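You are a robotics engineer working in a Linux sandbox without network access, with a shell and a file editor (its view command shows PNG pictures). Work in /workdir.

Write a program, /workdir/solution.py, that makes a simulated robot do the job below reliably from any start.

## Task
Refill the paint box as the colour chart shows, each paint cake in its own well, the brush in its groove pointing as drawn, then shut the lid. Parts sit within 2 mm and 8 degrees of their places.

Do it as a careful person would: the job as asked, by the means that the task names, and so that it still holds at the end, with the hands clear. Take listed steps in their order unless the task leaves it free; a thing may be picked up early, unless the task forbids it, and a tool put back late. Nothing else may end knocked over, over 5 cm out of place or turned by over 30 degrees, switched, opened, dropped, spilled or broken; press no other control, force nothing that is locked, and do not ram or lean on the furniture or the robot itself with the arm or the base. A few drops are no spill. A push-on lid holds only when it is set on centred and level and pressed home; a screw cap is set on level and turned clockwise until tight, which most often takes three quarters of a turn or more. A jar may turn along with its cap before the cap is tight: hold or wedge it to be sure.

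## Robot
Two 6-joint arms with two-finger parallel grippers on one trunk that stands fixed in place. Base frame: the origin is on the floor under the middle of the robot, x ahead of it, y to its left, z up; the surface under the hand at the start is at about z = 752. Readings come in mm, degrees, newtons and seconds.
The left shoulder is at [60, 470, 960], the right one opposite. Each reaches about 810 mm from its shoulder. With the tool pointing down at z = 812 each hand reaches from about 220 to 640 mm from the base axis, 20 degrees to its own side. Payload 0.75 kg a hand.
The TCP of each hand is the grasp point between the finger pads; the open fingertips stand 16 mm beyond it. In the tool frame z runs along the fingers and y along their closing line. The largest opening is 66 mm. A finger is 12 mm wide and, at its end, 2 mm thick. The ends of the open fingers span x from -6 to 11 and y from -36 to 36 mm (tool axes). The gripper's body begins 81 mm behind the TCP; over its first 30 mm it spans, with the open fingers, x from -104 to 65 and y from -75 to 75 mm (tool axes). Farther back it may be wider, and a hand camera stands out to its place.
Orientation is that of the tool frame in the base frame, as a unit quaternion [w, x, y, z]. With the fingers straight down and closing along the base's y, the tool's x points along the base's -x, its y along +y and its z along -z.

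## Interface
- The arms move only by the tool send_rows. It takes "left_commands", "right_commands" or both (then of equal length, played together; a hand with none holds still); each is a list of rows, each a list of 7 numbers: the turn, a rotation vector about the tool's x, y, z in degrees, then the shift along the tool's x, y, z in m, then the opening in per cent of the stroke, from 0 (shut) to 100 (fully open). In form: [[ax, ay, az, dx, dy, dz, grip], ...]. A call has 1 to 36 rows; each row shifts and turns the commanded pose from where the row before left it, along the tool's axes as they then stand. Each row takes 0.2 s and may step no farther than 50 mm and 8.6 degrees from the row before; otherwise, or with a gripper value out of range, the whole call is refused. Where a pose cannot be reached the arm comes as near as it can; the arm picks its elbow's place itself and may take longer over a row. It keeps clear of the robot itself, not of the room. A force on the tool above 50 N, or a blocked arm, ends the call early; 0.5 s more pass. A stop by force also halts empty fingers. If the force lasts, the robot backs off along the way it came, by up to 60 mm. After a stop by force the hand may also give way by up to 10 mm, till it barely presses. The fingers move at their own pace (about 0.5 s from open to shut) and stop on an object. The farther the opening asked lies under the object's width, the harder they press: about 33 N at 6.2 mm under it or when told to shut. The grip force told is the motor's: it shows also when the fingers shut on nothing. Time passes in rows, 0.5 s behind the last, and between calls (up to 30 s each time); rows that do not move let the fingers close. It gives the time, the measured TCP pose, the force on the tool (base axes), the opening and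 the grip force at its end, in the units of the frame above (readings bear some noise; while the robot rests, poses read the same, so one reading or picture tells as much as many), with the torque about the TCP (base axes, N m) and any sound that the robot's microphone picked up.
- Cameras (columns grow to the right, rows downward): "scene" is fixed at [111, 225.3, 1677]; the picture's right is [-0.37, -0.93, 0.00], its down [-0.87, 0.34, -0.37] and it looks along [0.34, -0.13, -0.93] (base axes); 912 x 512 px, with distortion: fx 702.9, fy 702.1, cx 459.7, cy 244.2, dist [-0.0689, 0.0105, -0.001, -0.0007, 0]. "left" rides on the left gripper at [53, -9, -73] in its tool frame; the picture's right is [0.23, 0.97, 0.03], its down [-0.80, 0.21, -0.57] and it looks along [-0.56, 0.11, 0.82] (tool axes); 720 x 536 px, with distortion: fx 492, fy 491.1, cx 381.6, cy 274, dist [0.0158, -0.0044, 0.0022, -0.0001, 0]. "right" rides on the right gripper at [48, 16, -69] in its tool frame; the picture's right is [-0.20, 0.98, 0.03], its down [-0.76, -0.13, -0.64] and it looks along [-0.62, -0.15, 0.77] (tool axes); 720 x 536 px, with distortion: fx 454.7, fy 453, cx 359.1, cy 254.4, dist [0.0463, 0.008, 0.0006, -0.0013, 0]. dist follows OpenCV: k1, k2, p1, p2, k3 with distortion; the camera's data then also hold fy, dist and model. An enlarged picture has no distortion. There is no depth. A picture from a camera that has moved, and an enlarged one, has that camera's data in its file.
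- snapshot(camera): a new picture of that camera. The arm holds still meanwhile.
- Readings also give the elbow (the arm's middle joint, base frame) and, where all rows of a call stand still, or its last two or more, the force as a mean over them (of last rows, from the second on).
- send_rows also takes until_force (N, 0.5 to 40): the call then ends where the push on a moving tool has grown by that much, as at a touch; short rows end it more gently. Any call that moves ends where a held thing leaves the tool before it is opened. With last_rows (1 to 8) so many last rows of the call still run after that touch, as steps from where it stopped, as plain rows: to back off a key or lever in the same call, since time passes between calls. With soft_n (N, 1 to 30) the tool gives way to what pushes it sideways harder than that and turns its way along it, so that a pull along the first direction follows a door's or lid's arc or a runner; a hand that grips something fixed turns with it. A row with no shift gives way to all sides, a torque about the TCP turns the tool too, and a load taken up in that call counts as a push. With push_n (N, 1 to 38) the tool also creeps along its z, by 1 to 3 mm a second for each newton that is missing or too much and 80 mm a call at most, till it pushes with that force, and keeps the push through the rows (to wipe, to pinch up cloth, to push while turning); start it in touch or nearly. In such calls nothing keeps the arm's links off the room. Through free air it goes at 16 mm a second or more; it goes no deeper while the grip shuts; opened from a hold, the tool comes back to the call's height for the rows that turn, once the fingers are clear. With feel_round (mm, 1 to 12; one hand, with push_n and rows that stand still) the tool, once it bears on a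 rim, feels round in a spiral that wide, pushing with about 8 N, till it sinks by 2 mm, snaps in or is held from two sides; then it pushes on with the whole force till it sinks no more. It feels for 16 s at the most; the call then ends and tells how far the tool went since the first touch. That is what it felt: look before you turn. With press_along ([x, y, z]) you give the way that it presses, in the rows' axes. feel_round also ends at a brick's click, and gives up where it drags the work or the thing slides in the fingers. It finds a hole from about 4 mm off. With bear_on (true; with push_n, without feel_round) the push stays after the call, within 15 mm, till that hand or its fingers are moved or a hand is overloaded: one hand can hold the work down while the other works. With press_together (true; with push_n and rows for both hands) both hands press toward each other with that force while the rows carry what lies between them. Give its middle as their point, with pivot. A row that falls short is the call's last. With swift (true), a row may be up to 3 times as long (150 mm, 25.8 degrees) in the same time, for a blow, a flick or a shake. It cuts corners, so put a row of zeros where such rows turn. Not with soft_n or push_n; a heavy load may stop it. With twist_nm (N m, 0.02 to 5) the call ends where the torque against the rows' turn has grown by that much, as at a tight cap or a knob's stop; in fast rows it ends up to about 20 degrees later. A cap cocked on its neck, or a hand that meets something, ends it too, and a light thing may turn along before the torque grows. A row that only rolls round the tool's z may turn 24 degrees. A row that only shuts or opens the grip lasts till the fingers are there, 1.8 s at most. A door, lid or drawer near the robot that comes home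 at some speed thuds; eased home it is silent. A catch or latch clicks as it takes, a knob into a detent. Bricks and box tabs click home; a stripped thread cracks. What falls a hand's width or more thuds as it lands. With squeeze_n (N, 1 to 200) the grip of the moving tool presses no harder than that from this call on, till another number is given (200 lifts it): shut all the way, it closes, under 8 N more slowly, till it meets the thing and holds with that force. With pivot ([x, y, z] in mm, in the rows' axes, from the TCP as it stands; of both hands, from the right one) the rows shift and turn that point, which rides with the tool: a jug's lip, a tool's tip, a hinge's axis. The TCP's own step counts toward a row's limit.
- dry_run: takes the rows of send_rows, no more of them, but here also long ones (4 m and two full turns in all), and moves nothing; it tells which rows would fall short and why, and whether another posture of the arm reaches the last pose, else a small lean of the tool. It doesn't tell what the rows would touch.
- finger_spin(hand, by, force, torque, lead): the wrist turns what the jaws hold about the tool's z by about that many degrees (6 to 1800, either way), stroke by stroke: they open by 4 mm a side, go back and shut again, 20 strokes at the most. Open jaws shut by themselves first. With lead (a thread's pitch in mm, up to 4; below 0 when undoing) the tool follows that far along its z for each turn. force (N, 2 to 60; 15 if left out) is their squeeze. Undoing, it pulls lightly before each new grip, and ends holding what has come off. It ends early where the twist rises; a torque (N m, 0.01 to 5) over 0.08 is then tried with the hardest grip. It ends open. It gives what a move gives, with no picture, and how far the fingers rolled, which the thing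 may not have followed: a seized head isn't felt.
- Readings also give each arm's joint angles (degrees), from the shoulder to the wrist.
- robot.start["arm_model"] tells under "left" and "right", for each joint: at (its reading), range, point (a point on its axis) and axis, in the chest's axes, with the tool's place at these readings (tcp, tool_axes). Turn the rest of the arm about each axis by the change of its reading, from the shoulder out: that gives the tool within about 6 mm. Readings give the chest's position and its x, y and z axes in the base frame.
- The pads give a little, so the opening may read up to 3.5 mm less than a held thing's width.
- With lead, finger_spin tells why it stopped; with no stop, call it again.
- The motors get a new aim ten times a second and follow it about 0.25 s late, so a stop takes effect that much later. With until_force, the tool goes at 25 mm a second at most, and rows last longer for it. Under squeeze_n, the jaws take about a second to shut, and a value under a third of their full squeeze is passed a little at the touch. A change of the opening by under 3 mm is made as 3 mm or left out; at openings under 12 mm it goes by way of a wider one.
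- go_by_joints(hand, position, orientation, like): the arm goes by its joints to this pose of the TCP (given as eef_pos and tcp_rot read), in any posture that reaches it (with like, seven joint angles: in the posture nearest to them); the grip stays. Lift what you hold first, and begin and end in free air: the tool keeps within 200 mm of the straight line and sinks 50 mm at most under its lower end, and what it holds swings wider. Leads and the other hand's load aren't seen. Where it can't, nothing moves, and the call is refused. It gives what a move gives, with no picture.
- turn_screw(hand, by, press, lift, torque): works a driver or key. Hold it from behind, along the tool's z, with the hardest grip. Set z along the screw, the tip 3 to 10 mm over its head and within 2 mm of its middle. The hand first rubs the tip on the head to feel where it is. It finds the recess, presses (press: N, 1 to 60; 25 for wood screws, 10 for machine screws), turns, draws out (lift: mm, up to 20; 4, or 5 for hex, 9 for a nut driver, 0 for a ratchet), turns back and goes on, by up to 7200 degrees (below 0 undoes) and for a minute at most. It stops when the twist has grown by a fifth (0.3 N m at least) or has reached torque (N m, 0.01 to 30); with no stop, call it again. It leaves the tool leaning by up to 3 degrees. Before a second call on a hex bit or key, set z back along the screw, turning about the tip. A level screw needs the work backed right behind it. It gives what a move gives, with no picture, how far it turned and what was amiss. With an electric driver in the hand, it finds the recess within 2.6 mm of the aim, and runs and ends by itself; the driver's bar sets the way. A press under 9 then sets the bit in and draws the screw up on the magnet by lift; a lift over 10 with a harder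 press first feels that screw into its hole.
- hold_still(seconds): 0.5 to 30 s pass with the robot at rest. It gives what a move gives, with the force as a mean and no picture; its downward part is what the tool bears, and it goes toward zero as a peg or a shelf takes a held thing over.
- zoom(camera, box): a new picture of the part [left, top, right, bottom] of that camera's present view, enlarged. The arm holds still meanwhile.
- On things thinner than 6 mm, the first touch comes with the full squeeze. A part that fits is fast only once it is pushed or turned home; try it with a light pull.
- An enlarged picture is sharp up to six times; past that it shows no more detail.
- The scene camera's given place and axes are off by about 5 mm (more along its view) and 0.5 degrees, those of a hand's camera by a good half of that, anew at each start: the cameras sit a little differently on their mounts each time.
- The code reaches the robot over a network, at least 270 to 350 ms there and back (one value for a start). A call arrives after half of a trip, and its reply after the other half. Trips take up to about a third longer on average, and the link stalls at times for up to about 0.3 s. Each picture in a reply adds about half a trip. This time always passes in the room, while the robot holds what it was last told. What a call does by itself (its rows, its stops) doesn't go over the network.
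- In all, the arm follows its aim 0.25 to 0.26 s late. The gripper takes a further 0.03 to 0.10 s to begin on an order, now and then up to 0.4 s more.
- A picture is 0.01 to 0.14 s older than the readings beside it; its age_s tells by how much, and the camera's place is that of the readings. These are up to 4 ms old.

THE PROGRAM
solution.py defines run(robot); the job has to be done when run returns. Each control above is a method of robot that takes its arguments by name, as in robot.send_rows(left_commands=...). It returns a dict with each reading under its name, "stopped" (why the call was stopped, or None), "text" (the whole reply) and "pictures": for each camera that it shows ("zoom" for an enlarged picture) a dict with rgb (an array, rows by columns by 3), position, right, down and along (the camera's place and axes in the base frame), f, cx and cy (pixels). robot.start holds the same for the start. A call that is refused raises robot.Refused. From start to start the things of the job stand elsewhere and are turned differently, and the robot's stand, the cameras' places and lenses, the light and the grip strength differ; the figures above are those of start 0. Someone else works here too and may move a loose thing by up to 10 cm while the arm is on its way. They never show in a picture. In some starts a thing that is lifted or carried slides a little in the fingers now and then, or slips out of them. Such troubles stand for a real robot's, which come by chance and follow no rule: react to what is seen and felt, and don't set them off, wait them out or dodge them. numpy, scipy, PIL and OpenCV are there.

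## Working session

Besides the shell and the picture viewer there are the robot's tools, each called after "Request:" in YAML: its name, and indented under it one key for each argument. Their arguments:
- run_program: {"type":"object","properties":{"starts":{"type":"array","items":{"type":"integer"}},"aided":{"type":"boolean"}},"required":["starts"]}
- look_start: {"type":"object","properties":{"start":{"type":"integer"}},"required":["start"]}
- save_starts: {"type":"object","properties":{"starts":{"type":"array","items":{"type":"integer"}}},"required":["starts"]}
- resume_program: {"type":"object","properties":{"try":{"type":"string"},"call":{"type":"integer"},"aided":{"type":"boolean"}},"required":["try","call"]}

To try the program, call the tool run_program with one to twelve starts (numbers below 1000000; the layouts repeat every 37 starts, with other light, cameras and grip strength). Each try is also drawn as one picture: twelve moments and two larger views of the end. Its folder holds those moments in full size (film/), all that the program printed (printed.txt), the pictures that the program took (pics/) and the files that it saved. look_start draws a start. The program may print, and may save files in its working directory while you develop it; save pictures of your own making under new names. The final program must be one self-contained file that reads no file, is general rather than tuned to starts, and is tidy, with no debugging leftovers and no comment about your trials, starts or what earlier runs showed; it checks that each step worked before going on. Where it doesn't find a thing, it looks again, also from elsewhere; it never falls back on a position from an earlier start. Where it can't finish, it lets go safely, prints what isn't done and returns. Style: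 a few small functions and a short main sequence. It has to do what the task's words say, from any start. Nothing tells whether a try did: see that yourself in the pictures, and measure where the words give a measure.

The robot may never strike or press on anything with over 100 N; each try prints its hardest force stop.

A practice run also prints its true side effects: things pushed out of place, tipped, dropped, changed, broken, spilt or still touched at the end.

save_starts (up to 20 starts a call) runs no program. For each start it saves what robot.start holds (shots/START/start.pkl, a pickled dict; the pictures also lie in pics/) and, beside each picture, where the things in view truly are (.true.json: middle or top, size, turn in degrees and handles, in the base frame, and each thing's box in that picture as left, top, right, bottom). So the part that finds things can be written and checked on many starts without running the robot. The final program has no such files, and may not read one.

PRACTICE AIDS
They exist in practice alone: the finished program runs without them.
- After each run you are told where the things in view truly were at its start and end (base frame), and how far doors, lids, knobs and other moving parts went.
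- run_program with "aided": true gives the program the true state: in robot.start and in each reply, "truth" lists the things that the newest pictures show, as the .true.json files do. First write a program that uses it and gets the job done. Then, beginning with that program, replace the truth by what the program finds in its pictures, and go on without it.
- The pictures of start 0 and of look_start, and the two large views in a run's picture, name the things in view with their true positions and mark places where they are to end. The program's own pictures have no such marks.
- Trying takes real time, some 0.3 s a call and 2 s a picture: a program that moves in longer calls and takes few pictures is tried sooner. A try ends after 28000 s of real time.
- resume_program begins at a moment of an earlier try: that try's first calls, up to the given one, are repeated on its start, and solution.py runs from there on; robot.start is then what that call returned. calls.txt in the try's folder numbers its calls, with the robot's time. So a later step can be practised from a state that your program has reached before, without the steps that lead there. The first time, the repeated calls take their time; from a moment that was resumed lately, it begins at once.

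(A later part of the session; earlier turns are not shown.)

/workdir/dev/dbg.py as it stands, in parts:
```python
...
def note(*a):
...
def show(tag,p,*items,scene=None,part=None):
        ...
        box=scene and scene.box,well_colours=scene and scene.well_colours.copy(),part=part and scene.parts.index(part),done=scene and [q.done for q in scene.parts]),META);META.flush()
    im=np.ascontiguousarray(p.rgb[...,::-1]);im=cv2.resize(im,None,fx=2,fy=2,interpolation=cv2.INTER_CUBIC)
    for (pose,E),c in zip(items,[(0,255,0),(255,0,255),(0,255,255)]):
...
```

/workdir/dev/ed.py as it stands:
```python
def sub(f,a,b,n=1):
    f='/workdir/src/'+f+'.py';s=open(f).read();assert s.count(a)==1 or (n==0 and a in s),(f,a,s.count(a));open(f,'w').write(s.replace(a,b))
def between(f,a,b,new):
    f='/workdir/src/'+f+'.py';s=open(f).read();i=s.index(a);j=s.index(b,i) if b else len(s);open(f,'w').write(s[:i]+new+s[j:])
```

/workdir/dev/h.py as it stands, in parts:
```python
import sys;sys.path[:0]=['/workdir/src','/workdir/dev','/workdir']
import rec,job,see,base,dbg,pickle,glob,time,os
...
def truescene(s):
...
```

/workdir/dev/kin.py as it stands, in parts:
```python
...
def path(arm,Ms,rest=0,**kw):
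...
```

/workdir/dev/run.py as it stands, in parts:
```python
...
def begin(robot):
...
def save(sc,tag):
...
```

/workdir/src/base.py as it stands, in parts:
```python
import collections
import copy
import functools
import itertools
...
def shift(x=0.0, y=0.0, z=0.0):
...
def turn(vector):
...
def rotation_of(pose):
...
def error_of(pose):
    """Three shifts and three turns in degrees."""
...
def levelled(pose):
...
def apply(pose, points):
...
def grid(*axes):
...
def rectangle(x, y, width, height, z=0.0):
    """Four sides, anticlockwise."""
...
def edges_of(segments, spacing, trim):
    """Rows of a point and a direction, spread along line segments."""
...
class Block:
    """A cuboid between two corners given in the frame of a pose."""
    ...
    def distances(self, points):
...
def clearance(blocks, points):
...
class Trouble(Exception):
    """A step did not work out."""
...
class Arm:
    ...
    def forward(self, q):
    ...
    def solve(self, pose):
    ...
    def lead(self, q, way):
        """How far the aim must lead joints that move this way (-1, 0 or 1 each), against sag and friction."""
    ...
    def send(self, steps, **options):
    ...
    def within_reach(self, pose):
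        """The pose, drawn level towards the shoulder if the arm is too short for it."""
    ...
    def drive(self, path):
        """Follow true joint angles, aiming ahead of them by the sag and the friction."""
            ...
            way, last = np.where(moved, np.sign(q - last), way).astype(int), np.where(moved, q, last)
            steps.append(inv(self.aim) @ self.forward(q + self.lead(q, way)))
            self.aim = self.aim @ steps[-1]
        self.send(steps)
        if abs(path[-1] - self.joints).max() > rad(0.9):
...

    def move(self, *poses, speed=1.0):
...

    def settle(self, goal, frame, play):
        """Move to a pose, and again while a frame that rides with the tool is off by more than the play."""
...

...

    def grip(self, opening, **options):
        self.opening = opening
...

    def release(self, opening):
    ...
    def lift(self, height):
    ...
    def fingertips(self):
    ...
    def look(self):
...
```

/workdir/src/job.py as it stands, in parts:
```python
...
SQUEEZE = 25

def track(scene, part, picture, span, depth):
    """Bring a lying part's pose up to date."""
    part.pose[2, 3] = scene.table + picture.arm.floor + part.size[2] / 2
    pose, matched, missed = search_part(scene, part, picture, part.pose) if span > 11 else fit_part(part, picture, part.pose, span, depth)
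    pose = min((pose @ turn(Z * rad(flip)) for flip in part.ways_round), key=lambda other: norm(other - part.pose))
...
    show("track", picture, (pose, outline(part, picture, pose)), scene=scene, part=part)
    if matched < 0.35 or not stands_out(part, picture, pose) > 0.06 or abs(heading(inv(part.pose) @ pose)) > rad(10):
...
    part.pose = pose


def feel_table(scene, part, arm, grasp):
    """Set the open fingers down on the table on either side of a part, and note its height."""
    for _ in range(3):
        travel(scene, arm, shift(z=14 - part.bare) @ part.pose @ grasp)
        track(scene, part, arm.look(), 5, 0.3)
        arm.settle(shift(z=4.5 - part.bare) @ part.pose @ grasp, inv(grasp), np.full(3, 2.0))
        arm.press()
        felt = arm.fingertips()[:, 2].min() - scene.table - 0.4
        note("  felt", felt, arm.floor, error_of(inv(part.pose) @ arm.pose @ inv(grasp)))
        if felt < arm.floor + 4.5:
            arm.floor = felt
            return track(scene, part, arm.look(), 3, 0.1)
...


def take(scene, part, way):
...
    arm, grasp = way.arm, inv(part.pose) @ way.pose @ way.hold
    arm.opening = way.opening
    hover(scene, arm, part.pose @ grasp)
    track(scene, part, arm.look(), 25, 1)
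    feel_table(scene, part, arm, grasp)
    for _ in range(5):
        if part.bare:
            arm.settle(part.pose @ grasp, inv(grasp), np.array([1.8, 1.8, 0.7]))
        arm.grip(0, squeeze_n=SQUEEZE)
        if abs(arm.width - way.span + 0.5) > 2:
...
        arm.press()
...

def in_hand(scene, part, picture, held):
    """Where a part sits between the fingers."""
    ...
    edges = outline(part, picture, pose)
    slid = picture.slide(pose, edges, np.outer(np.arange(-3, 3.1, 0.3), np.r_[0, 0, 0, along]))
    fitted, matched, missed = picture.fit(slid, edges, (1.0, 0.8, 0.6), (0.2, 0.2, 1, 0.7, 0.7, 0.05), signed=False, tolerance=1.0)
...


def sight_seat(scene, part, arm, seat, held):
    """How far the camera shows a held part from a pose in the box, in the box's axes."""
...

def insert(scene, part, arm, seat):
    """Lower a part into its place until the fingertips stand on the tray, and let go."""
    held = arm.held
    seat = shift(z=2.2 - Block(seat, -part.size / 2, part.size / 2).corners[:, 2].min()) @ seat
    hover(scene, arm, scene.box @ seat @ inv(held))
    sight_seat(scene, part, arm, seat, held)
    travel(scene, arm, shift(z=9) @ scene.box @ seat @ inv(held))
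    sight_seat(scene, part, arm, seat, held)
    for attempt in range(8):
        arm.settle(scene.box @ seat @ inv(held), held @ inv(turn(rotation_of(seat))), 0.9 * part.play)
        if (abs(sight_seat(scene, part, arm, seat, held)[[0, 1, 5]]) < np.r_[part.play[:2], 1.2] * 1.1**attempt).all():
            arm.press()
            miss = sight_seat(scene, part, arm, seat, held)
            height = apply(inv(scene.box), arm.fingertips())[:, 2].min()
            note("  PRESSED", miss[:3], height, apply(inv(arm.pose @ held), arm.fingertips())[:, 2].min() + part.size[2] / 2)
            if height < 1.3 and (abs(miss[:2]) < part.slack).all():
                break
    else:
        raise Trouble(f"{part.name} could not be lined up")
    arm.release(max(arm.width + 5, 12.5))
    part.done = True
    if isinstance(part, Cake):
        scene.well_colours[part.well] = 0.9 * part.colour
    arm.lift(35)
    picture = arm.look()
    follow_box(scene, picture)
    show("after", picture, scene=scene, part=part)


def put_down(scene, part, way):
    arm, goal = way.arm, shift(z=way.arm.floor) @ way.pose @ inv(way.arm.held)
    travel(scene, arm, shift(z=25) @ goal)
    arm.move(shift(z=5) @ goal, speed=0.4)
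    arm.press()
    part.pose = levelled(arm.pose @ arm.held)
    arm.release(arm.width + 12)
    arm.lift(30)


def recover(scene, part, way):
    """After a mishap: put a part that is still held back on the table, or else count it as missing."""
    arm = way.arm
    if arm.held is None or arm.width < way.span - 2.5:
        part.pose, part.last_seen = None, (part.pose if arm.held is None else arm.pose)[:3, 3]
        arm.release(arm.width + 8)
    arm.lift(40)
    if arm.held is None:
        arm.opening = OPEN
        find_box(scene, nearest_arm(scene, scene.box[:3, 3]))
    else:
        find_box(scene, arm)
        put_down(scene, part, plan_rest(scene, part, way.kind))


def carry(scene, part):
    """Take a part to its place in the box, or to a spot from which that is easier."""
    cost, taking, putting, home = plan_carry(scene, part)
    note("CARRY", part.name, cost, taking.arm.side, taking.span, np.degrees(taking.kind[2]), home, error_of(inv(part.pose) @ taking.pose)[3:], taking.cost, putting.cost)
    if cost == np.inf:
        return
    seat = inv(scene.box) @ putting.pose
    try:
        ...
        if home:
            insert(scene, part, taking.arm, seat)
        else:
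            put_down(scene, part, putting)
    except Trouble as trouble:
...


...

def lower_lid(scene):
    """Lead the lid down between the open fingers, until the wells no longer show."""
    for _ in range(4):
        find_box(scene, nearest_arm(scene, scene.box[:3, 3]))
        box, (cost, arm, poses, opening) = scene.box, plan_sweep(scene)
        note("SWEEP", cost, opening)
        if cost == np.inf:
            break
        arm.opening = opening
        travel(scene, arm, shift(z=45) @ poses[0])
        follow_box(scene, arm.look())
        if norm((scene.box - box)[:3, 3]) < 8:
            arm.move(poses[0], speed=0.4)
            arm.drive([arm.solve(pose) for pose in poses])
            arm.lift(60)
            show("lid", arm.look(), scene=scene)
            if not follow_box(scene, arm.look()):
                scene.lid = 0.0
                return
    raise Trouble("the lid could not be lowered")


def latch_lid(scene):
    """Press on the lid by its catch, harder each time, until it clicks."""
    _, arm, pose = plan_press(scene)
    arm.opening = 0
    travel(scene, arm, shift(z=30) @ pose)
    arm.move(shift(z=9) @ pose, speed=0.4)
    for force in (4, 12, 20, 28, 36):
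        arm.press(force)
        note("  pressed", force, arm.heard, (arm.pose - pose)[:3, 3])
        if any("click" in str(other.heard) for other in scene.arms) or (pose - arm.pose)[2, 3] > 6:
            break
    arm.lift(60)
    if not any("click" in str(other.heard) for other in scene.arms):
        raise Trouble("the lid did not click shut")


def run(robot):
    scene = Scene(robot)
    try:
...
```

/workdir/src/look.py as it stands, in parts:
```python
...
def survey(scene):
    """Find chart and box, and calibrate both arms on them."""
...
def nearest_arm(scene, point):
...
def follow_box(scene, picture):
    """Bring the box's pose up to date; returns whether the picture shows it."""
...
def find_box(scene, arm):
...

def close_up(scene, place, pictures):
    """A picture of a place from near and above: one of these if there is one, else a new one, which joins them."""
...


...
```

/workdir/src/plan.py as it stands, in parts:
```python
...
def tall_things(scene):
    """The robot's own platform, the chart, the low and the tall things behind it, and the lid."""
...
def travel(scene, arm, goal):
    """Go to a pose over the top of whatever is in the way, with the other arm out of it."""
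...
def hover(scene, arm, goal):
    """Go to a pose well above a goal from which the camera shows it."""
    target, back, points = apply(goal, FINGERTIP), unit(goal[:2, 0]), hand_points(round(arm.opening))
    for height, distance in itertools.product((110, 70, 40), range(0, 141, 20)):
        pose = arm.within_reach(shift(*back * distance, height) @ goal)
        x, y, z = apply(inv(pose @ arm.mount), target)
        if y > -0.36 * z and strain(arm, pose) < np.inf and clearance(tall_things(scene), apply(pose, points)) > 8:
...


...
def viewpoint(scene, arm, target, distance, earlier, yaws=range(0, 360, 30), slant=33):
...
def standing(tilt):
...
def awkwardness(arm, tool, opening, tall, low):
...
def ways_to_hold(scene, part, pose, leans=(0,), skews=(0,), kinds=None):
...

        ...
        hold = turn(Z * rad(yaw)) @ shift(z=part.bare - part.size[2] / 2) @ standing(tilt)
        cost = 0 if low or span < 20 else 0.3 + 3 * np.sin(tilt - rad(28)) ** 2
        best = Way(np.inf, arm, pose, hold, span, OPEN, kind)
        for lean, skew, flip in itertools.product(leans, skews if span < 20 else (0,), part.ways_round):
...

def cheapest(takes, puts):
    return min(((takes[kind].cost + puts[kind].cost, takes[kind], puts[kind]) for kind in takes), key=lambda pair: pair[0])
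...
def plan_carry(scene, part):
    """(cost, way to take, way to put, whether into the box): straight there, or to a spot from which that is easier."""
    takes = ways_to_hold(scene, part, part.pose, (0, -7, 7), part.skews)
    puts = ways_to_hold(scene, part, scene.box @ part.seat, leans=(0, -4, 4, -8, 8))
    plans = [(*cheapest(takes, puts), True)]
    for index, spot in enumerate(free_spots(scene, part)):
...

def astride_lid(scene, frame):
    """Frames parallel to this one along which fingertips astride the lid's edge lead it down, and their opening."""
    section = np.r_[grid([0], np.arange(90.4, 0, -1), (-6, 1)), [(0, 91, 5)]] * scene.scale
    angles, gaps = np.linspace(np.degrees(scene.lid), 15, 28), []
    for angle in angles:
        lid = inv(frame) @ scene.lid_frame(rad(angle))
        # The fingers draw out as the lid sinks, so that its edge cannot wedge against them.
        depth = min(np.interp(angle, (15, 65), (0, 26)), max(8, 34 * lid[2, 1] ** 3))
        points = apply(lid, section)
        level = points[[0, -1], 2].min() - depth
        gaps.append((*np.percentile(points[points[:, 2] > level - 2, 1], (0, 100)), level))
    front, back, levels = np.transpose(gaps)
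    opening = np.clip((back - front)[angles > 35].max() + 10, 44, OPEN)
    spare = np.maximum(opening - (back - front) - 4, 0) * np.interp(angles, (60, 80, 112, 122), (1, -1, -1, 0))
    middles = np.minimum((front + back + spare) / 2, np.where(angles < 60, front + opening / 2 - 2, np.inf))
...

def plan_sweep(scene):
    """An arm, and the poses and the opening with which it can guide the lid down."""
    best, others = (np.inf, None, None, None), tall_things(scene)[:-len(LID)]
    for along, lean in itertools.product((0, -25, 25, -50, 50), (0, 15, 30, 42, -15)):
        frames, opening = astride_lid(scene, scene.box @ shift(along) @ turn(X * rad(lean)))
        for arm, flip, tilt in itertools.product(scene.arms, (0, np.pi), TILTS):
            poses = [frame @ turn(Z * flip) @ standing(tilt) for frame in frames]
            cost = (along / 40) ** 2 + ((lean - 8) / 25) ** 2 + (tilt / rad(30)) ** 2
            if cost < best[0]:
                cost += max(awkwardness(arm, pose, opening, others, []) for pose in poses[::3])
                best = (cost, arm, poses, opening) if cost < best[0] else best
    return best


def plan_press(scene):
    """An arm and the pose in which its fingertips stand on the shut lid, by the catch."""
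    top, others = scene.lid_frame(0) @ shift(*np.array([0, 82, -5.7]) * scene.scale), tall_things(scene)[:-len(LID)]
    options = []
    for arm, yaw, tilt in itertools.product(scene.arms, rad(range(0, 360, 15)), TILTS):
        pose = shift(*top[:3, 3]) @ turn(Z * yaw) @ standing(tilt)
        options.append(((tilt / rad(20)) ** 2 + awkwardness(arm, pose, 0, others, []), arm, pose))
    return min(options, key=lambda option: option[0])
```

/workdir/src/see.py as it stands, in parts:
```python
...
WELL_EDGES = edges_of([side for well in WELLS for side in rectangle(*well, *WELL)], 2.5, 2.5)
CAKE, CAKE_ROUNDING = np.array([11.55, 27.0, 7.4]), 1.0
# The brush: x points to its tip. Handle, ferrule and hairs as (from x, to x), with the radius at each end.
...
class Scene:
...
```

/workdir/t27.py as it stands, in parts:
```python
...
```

```bash
cd /workdir; cp -r src dev/src_025; cat > /tmp/e.py <<'EOF'
import sys;sys.path.insert(0,'/workdir/dev')
from ed import *
sub('base','''            steps.append(inv(self.aim) @ self.forward(q + self.lead(q, way)))
            self.aim = self.aim @ steps[-1]
''','''            aim = self.forward(q + self.lead(q, way))
            step = error_of(inv(self.aim) @ aim)
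            for rows in range(int(max(norm(step[:3]) / 48, norm(step[3:]) / 8.3)) + 1, 0, -1):
                step = error_of(inv(self.aim) @ aim) / rows
                steps.append(shift(*step[:3]) @ turn(rad(step[3:])))
                self.aim = self.aim @ steps[-1]
''')
between('base','    def settle','    def grip','''    def lower(self, goal, frame=np.eye(4), play=np.inf):
        """Come down on a pose, and again while a frame that rides with the tool is off by more than the play.

        Coming from above takes up the joints' friction, so that a press from there goes straight down.
        """
        beyond = np.zeros(3)
        for attempt in range(10):
            self.move(shift(*beyond + 8 * Z) @ goal, shift(*beyond) @ goal, speed=0.4)
            miss = error_of(inv(goal @ frame) @ self.pose @ frame)
            note("   settle", miss)
            if (abs(miss[:3]) < play).all() or (self.pose - goal)[2, 3] > 4:
                return
            beyond += (goal - self.pose)[:3, 3] / (attempt + 6)

    def press(self, force=2.5, slide=np.zeros(3)):
        """Creep straight down until the hand bears on something with this force, above the joints' friction."""
        for _ in range(3):
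            height, axes = self.pose[2, 3], self.pose[:3, :3]
            rows = 6 + int(norm(slide) / 3)
            self.send([shift(*slide @ axes / rows)] * rows, push_n=force, press_along=(-self.forward(self.joints)[2, :3]).tolist())
            self.aim = None
            note("   press", height - self.pose[2, 3], np.array(self.reply[self.side + "_ft_force"]), self.width)
            if self.reply[self.side + "_ft_force"][2] > 5 or height - self.pose[2, 3] < 7:
                return
''')
sub('plan','''    """Go to a pose well above a goal from which the camera shows it."""
''','''    """Go to a pose well above a goal from which the camera shows it between the fingers."""
''')
sub('plan','''        pose = arm.within_reach(shift(*back * distance, height) @ goal)
''','''        pose, eye = shift(*back * distance, height) @ goal, arm.mount[:3, 3]
        pose = arm.within_reach(pose @ shift(y=eye[1] * (apply(inv(pose), target) - FINGERTIP)[2] / (FINGERTIP - eye)[2]))
''')
sub('plan','''        cost = 0 if low or span < 20 else 0.3 + 3 * np.sin(tilt - rad(28)) ** 2
''','''        # At a cake's ends, a fingertip could wedge in the gap of its well.
        cost = 0 if low or span < 20 else np.inf
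''')
between('plan','def astride_lid','def plan_sweep','''def astride_lid(scene, frame):
    """Frames parallel to this one along which fingertips astride the lid's edge lead it down."""
    section, frames = np.r_[grid([0], np.arange(90.4, 0, -1), (-6, 1)), [(0, 91, 5)]] * scene.scale, []
    for angle, depth, side in np.vstack([np.linspace(a, b, 5)[1:] for a, b in itertools.pairwise(SWEEP)]):
        lid = inv(frame) @ scene.lid_frame(rad(angle))
        points = apply(lid, section)
        level = apply(lid, grid([0], [90.4 * scene.scale - depth], (-6, 4)))[:, 2].min()
        front, back = np.percentile(points[points[:, 2] > level - 1, 1], (0, 100))
        spare = SWEEP_OPENING - 4 - (back - front)
        frames.append(frame @ shift(0, (front + back + side * spare) / 2, level))
    return frames


''')
sub('plan','''BODY = ''','''# Shutting the lid: its angle, how far the fingers reach down from its edge, and which one bears on it (-1 behind, 1 in front).
# A finger that bears always draws out towards the edge; rubbing the other way, it would drag the light box along.
SWEEP = [(122, 20, 0), (122, 20, -0.5), (120, 20, -1), (109, 16, -1), (98, 12, -1), (86, 9, -1), (86, 9, -0.6), (86, 32, -0.6),
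         (82, 32, -1), (66, 29, -1), (53, 19, 1), (34, 10, 1), (15, 0, 1)]
SWEEP_OPENING = 44.0
BODY = ''')
between('plan','def plan_sweep',None,'''def plan_sweep(scene):
    """(cost, arm, poses) for leading the lid down."""
    best, others = (np.inf, None, None), tall_things(scene)[:-len(LID)]
    for along, lean in itertools.product((0, -25, 25), (0, 15, 30, -15)):
        frames = astride_lid(scene, scene.box @ shift(along) @ turn(X * rad(lean)))
        for arm, flip, tilt in itertools.product(scene.arms, (0, np.pi), TILTS):
            poses = [frame @ turn(Z * flip) @ standing(tilt) for frame in frames]
            cost = (along / 20) ** 2 + ((lean - 5) / 25) ** 2 + (tilt / rad(30)) ** 2
            if cost < best[0]:
                cost += max(awkwardness(arm, pose, SWEEP_OPENING, others, []) for pose in poses[3::4])
                best = (cost, arm, poses) if cost < best[0] else best
    return best


def plan_press(scene, points, tall):
    """(cost, arm, pose) for standing the shut fingertips on the first of some points and sliding them to the others."""
    options = []
    for arm, yaw, tilt in itertools.product(scene.arms, rad(range(0, 360, 15)), TILTS):
        poses = [shift(*point) @ turn(Z * yaw) @ standing(tilt) for point in points]
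        options.append(((tilt / rad(20)) ** 2 + max(awkwardness(arm, pose, 0, things, []) for pose, things in zip(poses, tall)), arm, poses[0]))
    return min(options, key=lambda option: option[0])


def plan_room(scene, cost_in):
    """A short slide of the box over free table that lowers a cost most; None if none helps."""
    best, moved = (cost_in(scene) - 2, None), copy.copy(scene)
    for length, angle in grid((20, 40), rad(range(0, 360, 45))):
        slide = length * turn(Z * angle)[:3, 0]
        moved.box = shift(*slide) @ scene.box
        depths = apply(inv(levelled(scene.chart)), moved.shell_block().corners)[:, 1]
        lid = np.linspace(*moved.lid_blocks()[0].corners[[2, 6]], 9)
        free = all(moved.shell_block().distances(Block(part.pose, -part.size / 2, part.size / 2).corners).min() > 8 for part in scene.loose())
        if free and depths.min() > -290 and depths.max() < -80 and clearance([scene.chart_block(), PLATFORM], lid) > 10:
            best = min(best, (cost_in(moved) + length / 40, slide), key=lambda option: option[0])
    return best[1]
''')
sub('see','''CAKE, CAKE_ROUNDING''','''LID_EDGES = edges_of(rectangle(0, 45.2, 142, 90.4, -5.7), 4, 6)
CAKE, CAKE_ROUNDING''')
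sub('look','''def close_up''','''def find_lid(scene, arm):
    """Bring the box's pose up to date by the outline of its lowered lid; returns whether that shows."""
    earlier = []
    for distance in (260, 320):
        pose = viewpoint(scene, arm, scene.box[:3, 3], distance, earlier, slant=25)
        if pose is not None:
            travel(scene, arm, pose)
            earlier.append(pose)
            picture, lid, edges = arm.look(), scene.lid_frame(0), LID_EDGES * scene.scale
            found = picture.slide(lid, edges[::2], grid([0], [0], rad(range(-12, 13, 4)), *[range(-60, 61, 4)] * 2, [0]), gap=3)
            found, matched, missed = picture.fit(found, edges, (5, 3, 2), (3, 1, 5, 10, 10, 2), signed=False, tolerance=2.5)
            note("  lid", error_of(inv(lid) @ found), matched, missed)
            show("lid", picture, (found, edges), scene=scene)
            if matched > 0.4 and missed < 0.4 * matched and not follow_box(scene, picture):
                scene.box = levelled(found @ inv(lid) @ scene.box)
                scene.box[2, 3] = scene.table + TRAY_HEIGHT * scene.scale
                return True
    return False


def close_up''')
between('job','def track','def in_hand','''def track(scene, part, picture, span, depth):
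    """Bring a lying part's pose up to date."""
    part.pose[2, 3] = scene.table + picture.arm.floor + part.size[2] / 2
    pose, matched, missed = fit_part(part, picture, part.pose, span, depth)
    note("  track", error_of(inv(part.pose) @ pose)[[0, 1, 2, 5]], matched, missed, mismatch(part, colour_of(part, picture, pose)), stands_out(part, picture, pose))
    show("track", picture, (pose, outline(part, picture, pose)), scene=scene, part=part)
    if matched < max(0.15, 0.5 * missed) or stands_out(part, picture, pose) < 0.08:
        raise Trouble(f"{part.name} is not where it was")
    part.pose = pose


def feel_table(scene, part, arm, grasp):
    """Set the open fingers down on the table on either side of a part, and note its height."""
    for _ in range(2):
        travel(scene, arm, shift(z=14 - part.bare) @ part.pose @ grasp)
        track(scene, part, arm.look(), 5, 0.3)
        arm.lower(shift(z=4.5 - part.bare) @ part.pose @ grasp, inv(grasp), np.array([2, 2, 3]))
        arm.press()
        felt = arm.fingertips()[:, 2].min() - scene.table - 0.4
        note("  felt", felt, arm.floor, error_of(inv(part.pose) @ arm.pose @ inv(grasp)))
        if felt < arm.floor + 4.5:
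            arm.floor = felt
            return
    raise Trouble(f"the fingers did not get down beside {part.name}")


def take(scene, part, way):
    """Pick a part up, with as much of it left bare below the fingertips as it needs."""
    arm, grasp, box = way.arm, inv(part.pose) @ way.pose @ way.hold, scene.box
    arm.opening = max(way.opening, 40)
    hover(scene, arm, part.pose @ grasp)
    picture, arm.opening = arm.look(), way.opening
    track(scene, part, picture, 9, 1)
    if follow_box(scene, picture) and norm((scene.box - box)[:2, 3]) > 12:
        raise Trouble("the paint box has moved")
    scene.box = box
    feel_table(scene, part, arm, grasp)
    for _ in range(6):
        track(scene, part, arm.look(), 4, 0.1)
        if part.bare:
            arm.lower(part.pose @ grasp, inv(grasp), np.array([1.6, 1.6, 0.8]))
        arm.grip(0, squeeze_n=SQUEEZE)
        if abs(arm.width - way.span + 0.5) > 2:
            break
        before = arm.pose
        arm.press()
        part.pose[:2, 3] += (arm.pose - before)[:2, 3]
        held = shift(*(inv(arm.pose) @ part.pose - inv(way.hold))[:3, 3] * [1, 0, 1]) @ inv(way.hold)
        note("  shut", arm.width, way.span, error_of(way.hold @ held)[:3], (arm.pose - before)[:3, 3])
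        if not part.bare or (abs((way.hold @ held)[:3, 3]) < (2.5, 2.5, 1.1)).all():
            arm.held, arm.load = held, Block(held, -part.size / 2, part.size / 2).corners
            arm.lift(30)
            arm.held = in_hand(scene, part, arm.look(), held)
            return
        part.pose, grasp = levelled(arm.pose @ held), inv(levelled(arm.pose @ inv(way.hold))) @ arm.pose
        arm.grip(way.opening)
    raise Trouble(f"{part.name} was not gripped")


''')
sub('job','np.arange(-3, 3.1, 0.3)','np.arange(-2.1, 2.2, 0.3)')
between('job','def insert','def recover','''def insert(scene, part, arm, seat):
    """Lower a part into its place until the fingertips stand on the tray, and let go."""
    seat = shift(z=2.4 - Block(seat, -part.size / 2, part.size / 2).corners[:, 2].min()) @ seat
    hover(scene, arm, scene.box @ seat @ inv(arm.held))
    sight_seat(scene, part, arm, seat, arm.held)
    travel(scene, arm, shift(z=9) @ scene.box @ seat @ inv(arm.held))
    sight_seat(scene, part, arm, seat, arm.held)
    for attempt in range(8):
        arm.lower(scene.box @ seat @ inv(arm.held), arm.held @ inv(turn(rotation_of(seat))), part.play)
        if (abs(sight_seat(scene, part, arm, seat, arm.held)[[0, 1, 5]]) < np.r_[part.play[:2] + 0.15, 1.2] * 1.1**attempt).all():
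            arm.press()
            miss = sight_seat(scene, part, arm, seat, arm.held)
            height = apply(inv(scene.box), arm.fingertips())[:, 2].min()
            note("  PRESSED", miss[:3], height, apply(inv(arm.pose @ arm.held), arm.fingertips())[:, 2].min() + part.size[2] / 2)
            if miss[2] < -2.4 - 0.45 * part.bare + (0 if part.bare else 1.3) and height < 1.3 and (abs(miss[:2]) < part.slack).all():
                return arm.release(max(arm.width + 5, 12.5))
    raise Trouble(f"{part.name} could not be lined up")


def check_seat(scene, part, arm):
    """Feel with the shut fingers that a part which was just let go lies flush with the tray."""
    pose = arm.pose
    arm.lift(14)
    picture = arm.look()
    show("after", picture, scene=scene, part=part)
    arm.grip(0)
    arm.lower(shift(z=6) @ pose)
    arm.press()
    height = (arm.pose - pose)[2, 3]
    note("  FLUSH", height, arm.width, (arm.pose - pose)[:2, 3])
    if arm.width > 3 or abs(height) > 2.4:
        raise Trouble(f"{part.name} did not sink into its place")
    part.done = True
    if isinstance(part, Cake):
        scene.well_colours[part.well] = 0.9 * part.colour
    arm.lift(30)


def put_down(scene, part, way):
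    arm, goal = way.arm, shift(z=way.arm.floor) @ way.pose @ inv(way.arm.held)
    travel(scene, arm, shift(z=25) @ goal)
    arm.lower(shift(z=4) @ goal)
    arm.press()
    part.pose = levelled(arm.pose @ arm.held)
    arm.release(arm.width + 12)
    arm.lift(30)


def make_room(scene, cost_in):
    """Slide the box a little with the fingertips on its tray, if that makes the next step less awkward."""
    find_box(scene, nearest_arm(scene, scene.box[:3, 3]))
    slide = plan_room(scene, cost_in)
    note("ROOM", slide)
    if slide is None:
        return
    middle, tall = scene.box[:3, 3], tall_things(scene)
    cost, arm, pose = plan_press(scene, (middle, middle + slide), (tall, tall[:-len(LID)]))
    if cost < np.inf:
        arm.opening = 0
        travel(scene, arm, shift(z=20) @ pose)
        arm.lower(shift(z=4) @ pose)
        arm.press()
        arm.press(slide=slide)
        arm.lift(30)
        scene.box = shift(*slide) @ scene.box
        find_box(scene, arm)
        note("  slid", scene.box[:3, 3] - middle)


''')
sub('job','''    if cost == np.inf:
        return
''','''    if cost > 12:
        make_room(scene, lambda moved: sum(min(way.cost for way in ways.values()) for ways in takes_and_puts(moved, part)))
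        cost, taking, putting, home = plan_carry(scene, part)
    if cost == np.inf:
        return
''')
sub('plan','''    takes = ways_to_hold(scene, part, part.pose, (0, -7, 7), part.skews)
    puts = ways_to_hold(scene, part, scene.box @ part.seat, leans=(0, -4, 4, -8, 8))
''','''    takes, puts = takes_and_puts(scene, part)
''')
sub('plan','''def cheapest(''','''def takes_and_puts(scene, part):
    return (ways_to_hold(scene, part, part.pose, (0, -7, 7), part.skews),
            ways_to_hold(scene, part, scene.box @ part.seat, (0, -4, 4, -8, 8)))


def cheapest(''')
sub('job','''            insert(scene, part, taking.arm, seat)
''','''            insert(scene, part, taking.arm, seat)
            check_seat(scene, part, taking.arm)
''')
between('job','def recover','def carry','''def recover(scene, part, way):
    """After a mishap: put a part that is still held back on the table, or else count it as missing."""
    arm = way.arm
    for _ in range(3):
        if arm.held is not None and arm.width > way.span - 2.5:
            with contextlib.suppress(Trouble):
                arm.lift(40)
                find_box(scene, arm)
                return put_down(scene, part, plan_rest(scene, part, way.kind))
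    part.pose, part.last_seen = None, arm.pose[:3, 3]
    arm.release(arm.width + 8)
    arm.lift(40)
    arm.opening = OPEN
    find_box(scene, nearest_arm(scene, scene.box[:3, 3]))


''')
sub('base','import copy\n','import contextlib\nimport copy\n')
between('job','def lower_lid','def run','''def lower_lid(scene):
    """Lead the lid down between the open fingers, and look whether it is down."""
    for _ in range(4):
        make_room(scene, lambda moved: plan_sweep(moved)[0])
        box, (cost, arm, poses) = scene.box, plan_sweep(scene)
        note("SWEEP", cost)
        if cost == np.inf:
            continue
        arm.opening = SWEEP_OPENING
        travel(scene, arm, shift(z=45) @ poses[0])
        follow_box(scene, arm.look())
        if norm((scene.box - box)[:2, 3]) < 8:
            arm.lower(poses[0])
            for half in np.array_split(poses, 6):
                arm.drive([arm.solve(pose) for pose in half])
            arm.lift(60)
            if find_lid(scene, arm):
                scene.lid = 0.0
                return
            raise Trouble("dev")
    raise Trouble("the lid could not be lowered")


def latch_lid(scene):
    """Press on the lid behind its catch, harder each time, until it clicks."""
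    for force, distance in ((16, 68), (28, 68), (38, 70), (38, 78)):
        top = apply(scene.lid_frame(0), np.array([0, distance, -5.7]) * scene.scale)
        _, arm, pose = plan_press(scene, [top], [tall_things(scene)[:-len(LID)]])
        arm.opening = 0
        travel(scene, arm, shift(z=30) @ pose)
        arm.lower(shift(z=7) @ pose)
        arm.press(force)
        note("  pressed", force, arm.heard, (arm.pose - pose)[:3, 3])
        arm.lift(40)
        arm.opening = OPEN
        if find_lid(scene, arm) and any("click" in str(other.heard) for other in scene.arms):
            return
    raise Trouble("the lid did not click shut")


''')
sub('plan','''    for length, angle in grid((20, 40), rad(range(0, 360, 45))):
''','''    for length, angle in grid((20, 40), rad(range(0, 360, 45))) if best[0] > 2 else []:
''')
EOF
python /tmp/e.py; sed -i 's/im=np.ascontiguousarray(p.rgb\[...,::-1\])/im=np.ascontiguousarray(np.uint8(np.clip(p.rgb,0,255))[...,::-1])/' dev/dbg.py
cat > solution.py <<'EOF'
import sys;sys.path[:0]=['/workdir/src','/workdir/dev']
from run import *
def run(robot):
    R=begin(robot);sc=Scene(R);survey(sc);R.hold_still(seconds=.5);save(sc,'found')
    try: lower_lid(sc);latch_lid(sc)
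    except Trouble as e: print(e)
EOF
cp solution.py dev/drv_lid.py
cat > t37.py <<'EOF'
import sys;sys.path.insert(0,'dev')
from h import *
for s in map(int,sys.argv[1:]):
    sc=truescene(s);c,a,P=plan_sweep(sc);print(s,'%.1f'%c,end=' | ')
F=astride_lid(sc,sc.box);print(np.array([(inv(sc.box)@f)[1:3,3] for f in F])[1::2].round().astype(int).tolist())
sc=truescene(31)
for p in sc.parts[:12]: p.done=True
t0=time.time();print(plan_room(sc,lambda m: sum(min(w.cost for w in ws.values()) for ws in takes_and_puts(m,sc.parts[12]))),time.time()-t0)
EOF
python t37.py 0 5 12; export OMP_NUM_THREADS=1; (python t27.py 0 1 2 3 4 5 6 7 8 9 11 12 13 15 17 18 19 > /tmp/a.txt &  python t27.py $(seq 20 36) > /tmp/b.txt; wait); cat /tmp/a.txt /tmp/b.txt | awk '{o=$1":";n=0; for(i=2;i<NF;i++){ if($i+0>4.5||$i~/inf/) o=o" "$i; if($i~/[LR]/) n++}; printf "%s (%d) | ", o,n}'
```

```text
0 0.0 | 5 0.3 | 12 1.0 | [[79, 56], [76, 56], [72, 57], [68, 57], [61, 63], [54, 68], [46, 72], [38, 76], [29, 79], [20, 80], [23, 80], [26, 80], [27, 68], [27, 57], [23, 57], [18, 56], [11, 56], [3, 54], [4, 55], [3, 54], [-7, 49], [-16, 42], [-22, 33], [-26, 21]]
[ 28.28 -28.28   0.00] 2.779193878173828
0: (7) | 1: (5) | 2: 5.9Lw (4) | 3: (8) | 4: (1) | 5: (8) | 6: (5) | 7: (0) | 8: (7) | 9: (9) | 11: (2) | 12: (11) | 13: (5) | 15: (1) | 17: (6) | 18: (3) | 19: (1) | 20: (3) | 21: (1) | 22: (2) | 23: (6) | 24: 5.4Lw 6.6Rw 7.4Rw 5.5Lw 6.1R (10) | 25: (3) | 26: (6) | 27: (3) | 28: (6) | 29: 5.9Rw (4) | 30: (2) | 31: inflb (7) | 32: (6) | 33: (4) | 34: (0) | 35: (6) | 36: (1) | 
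```

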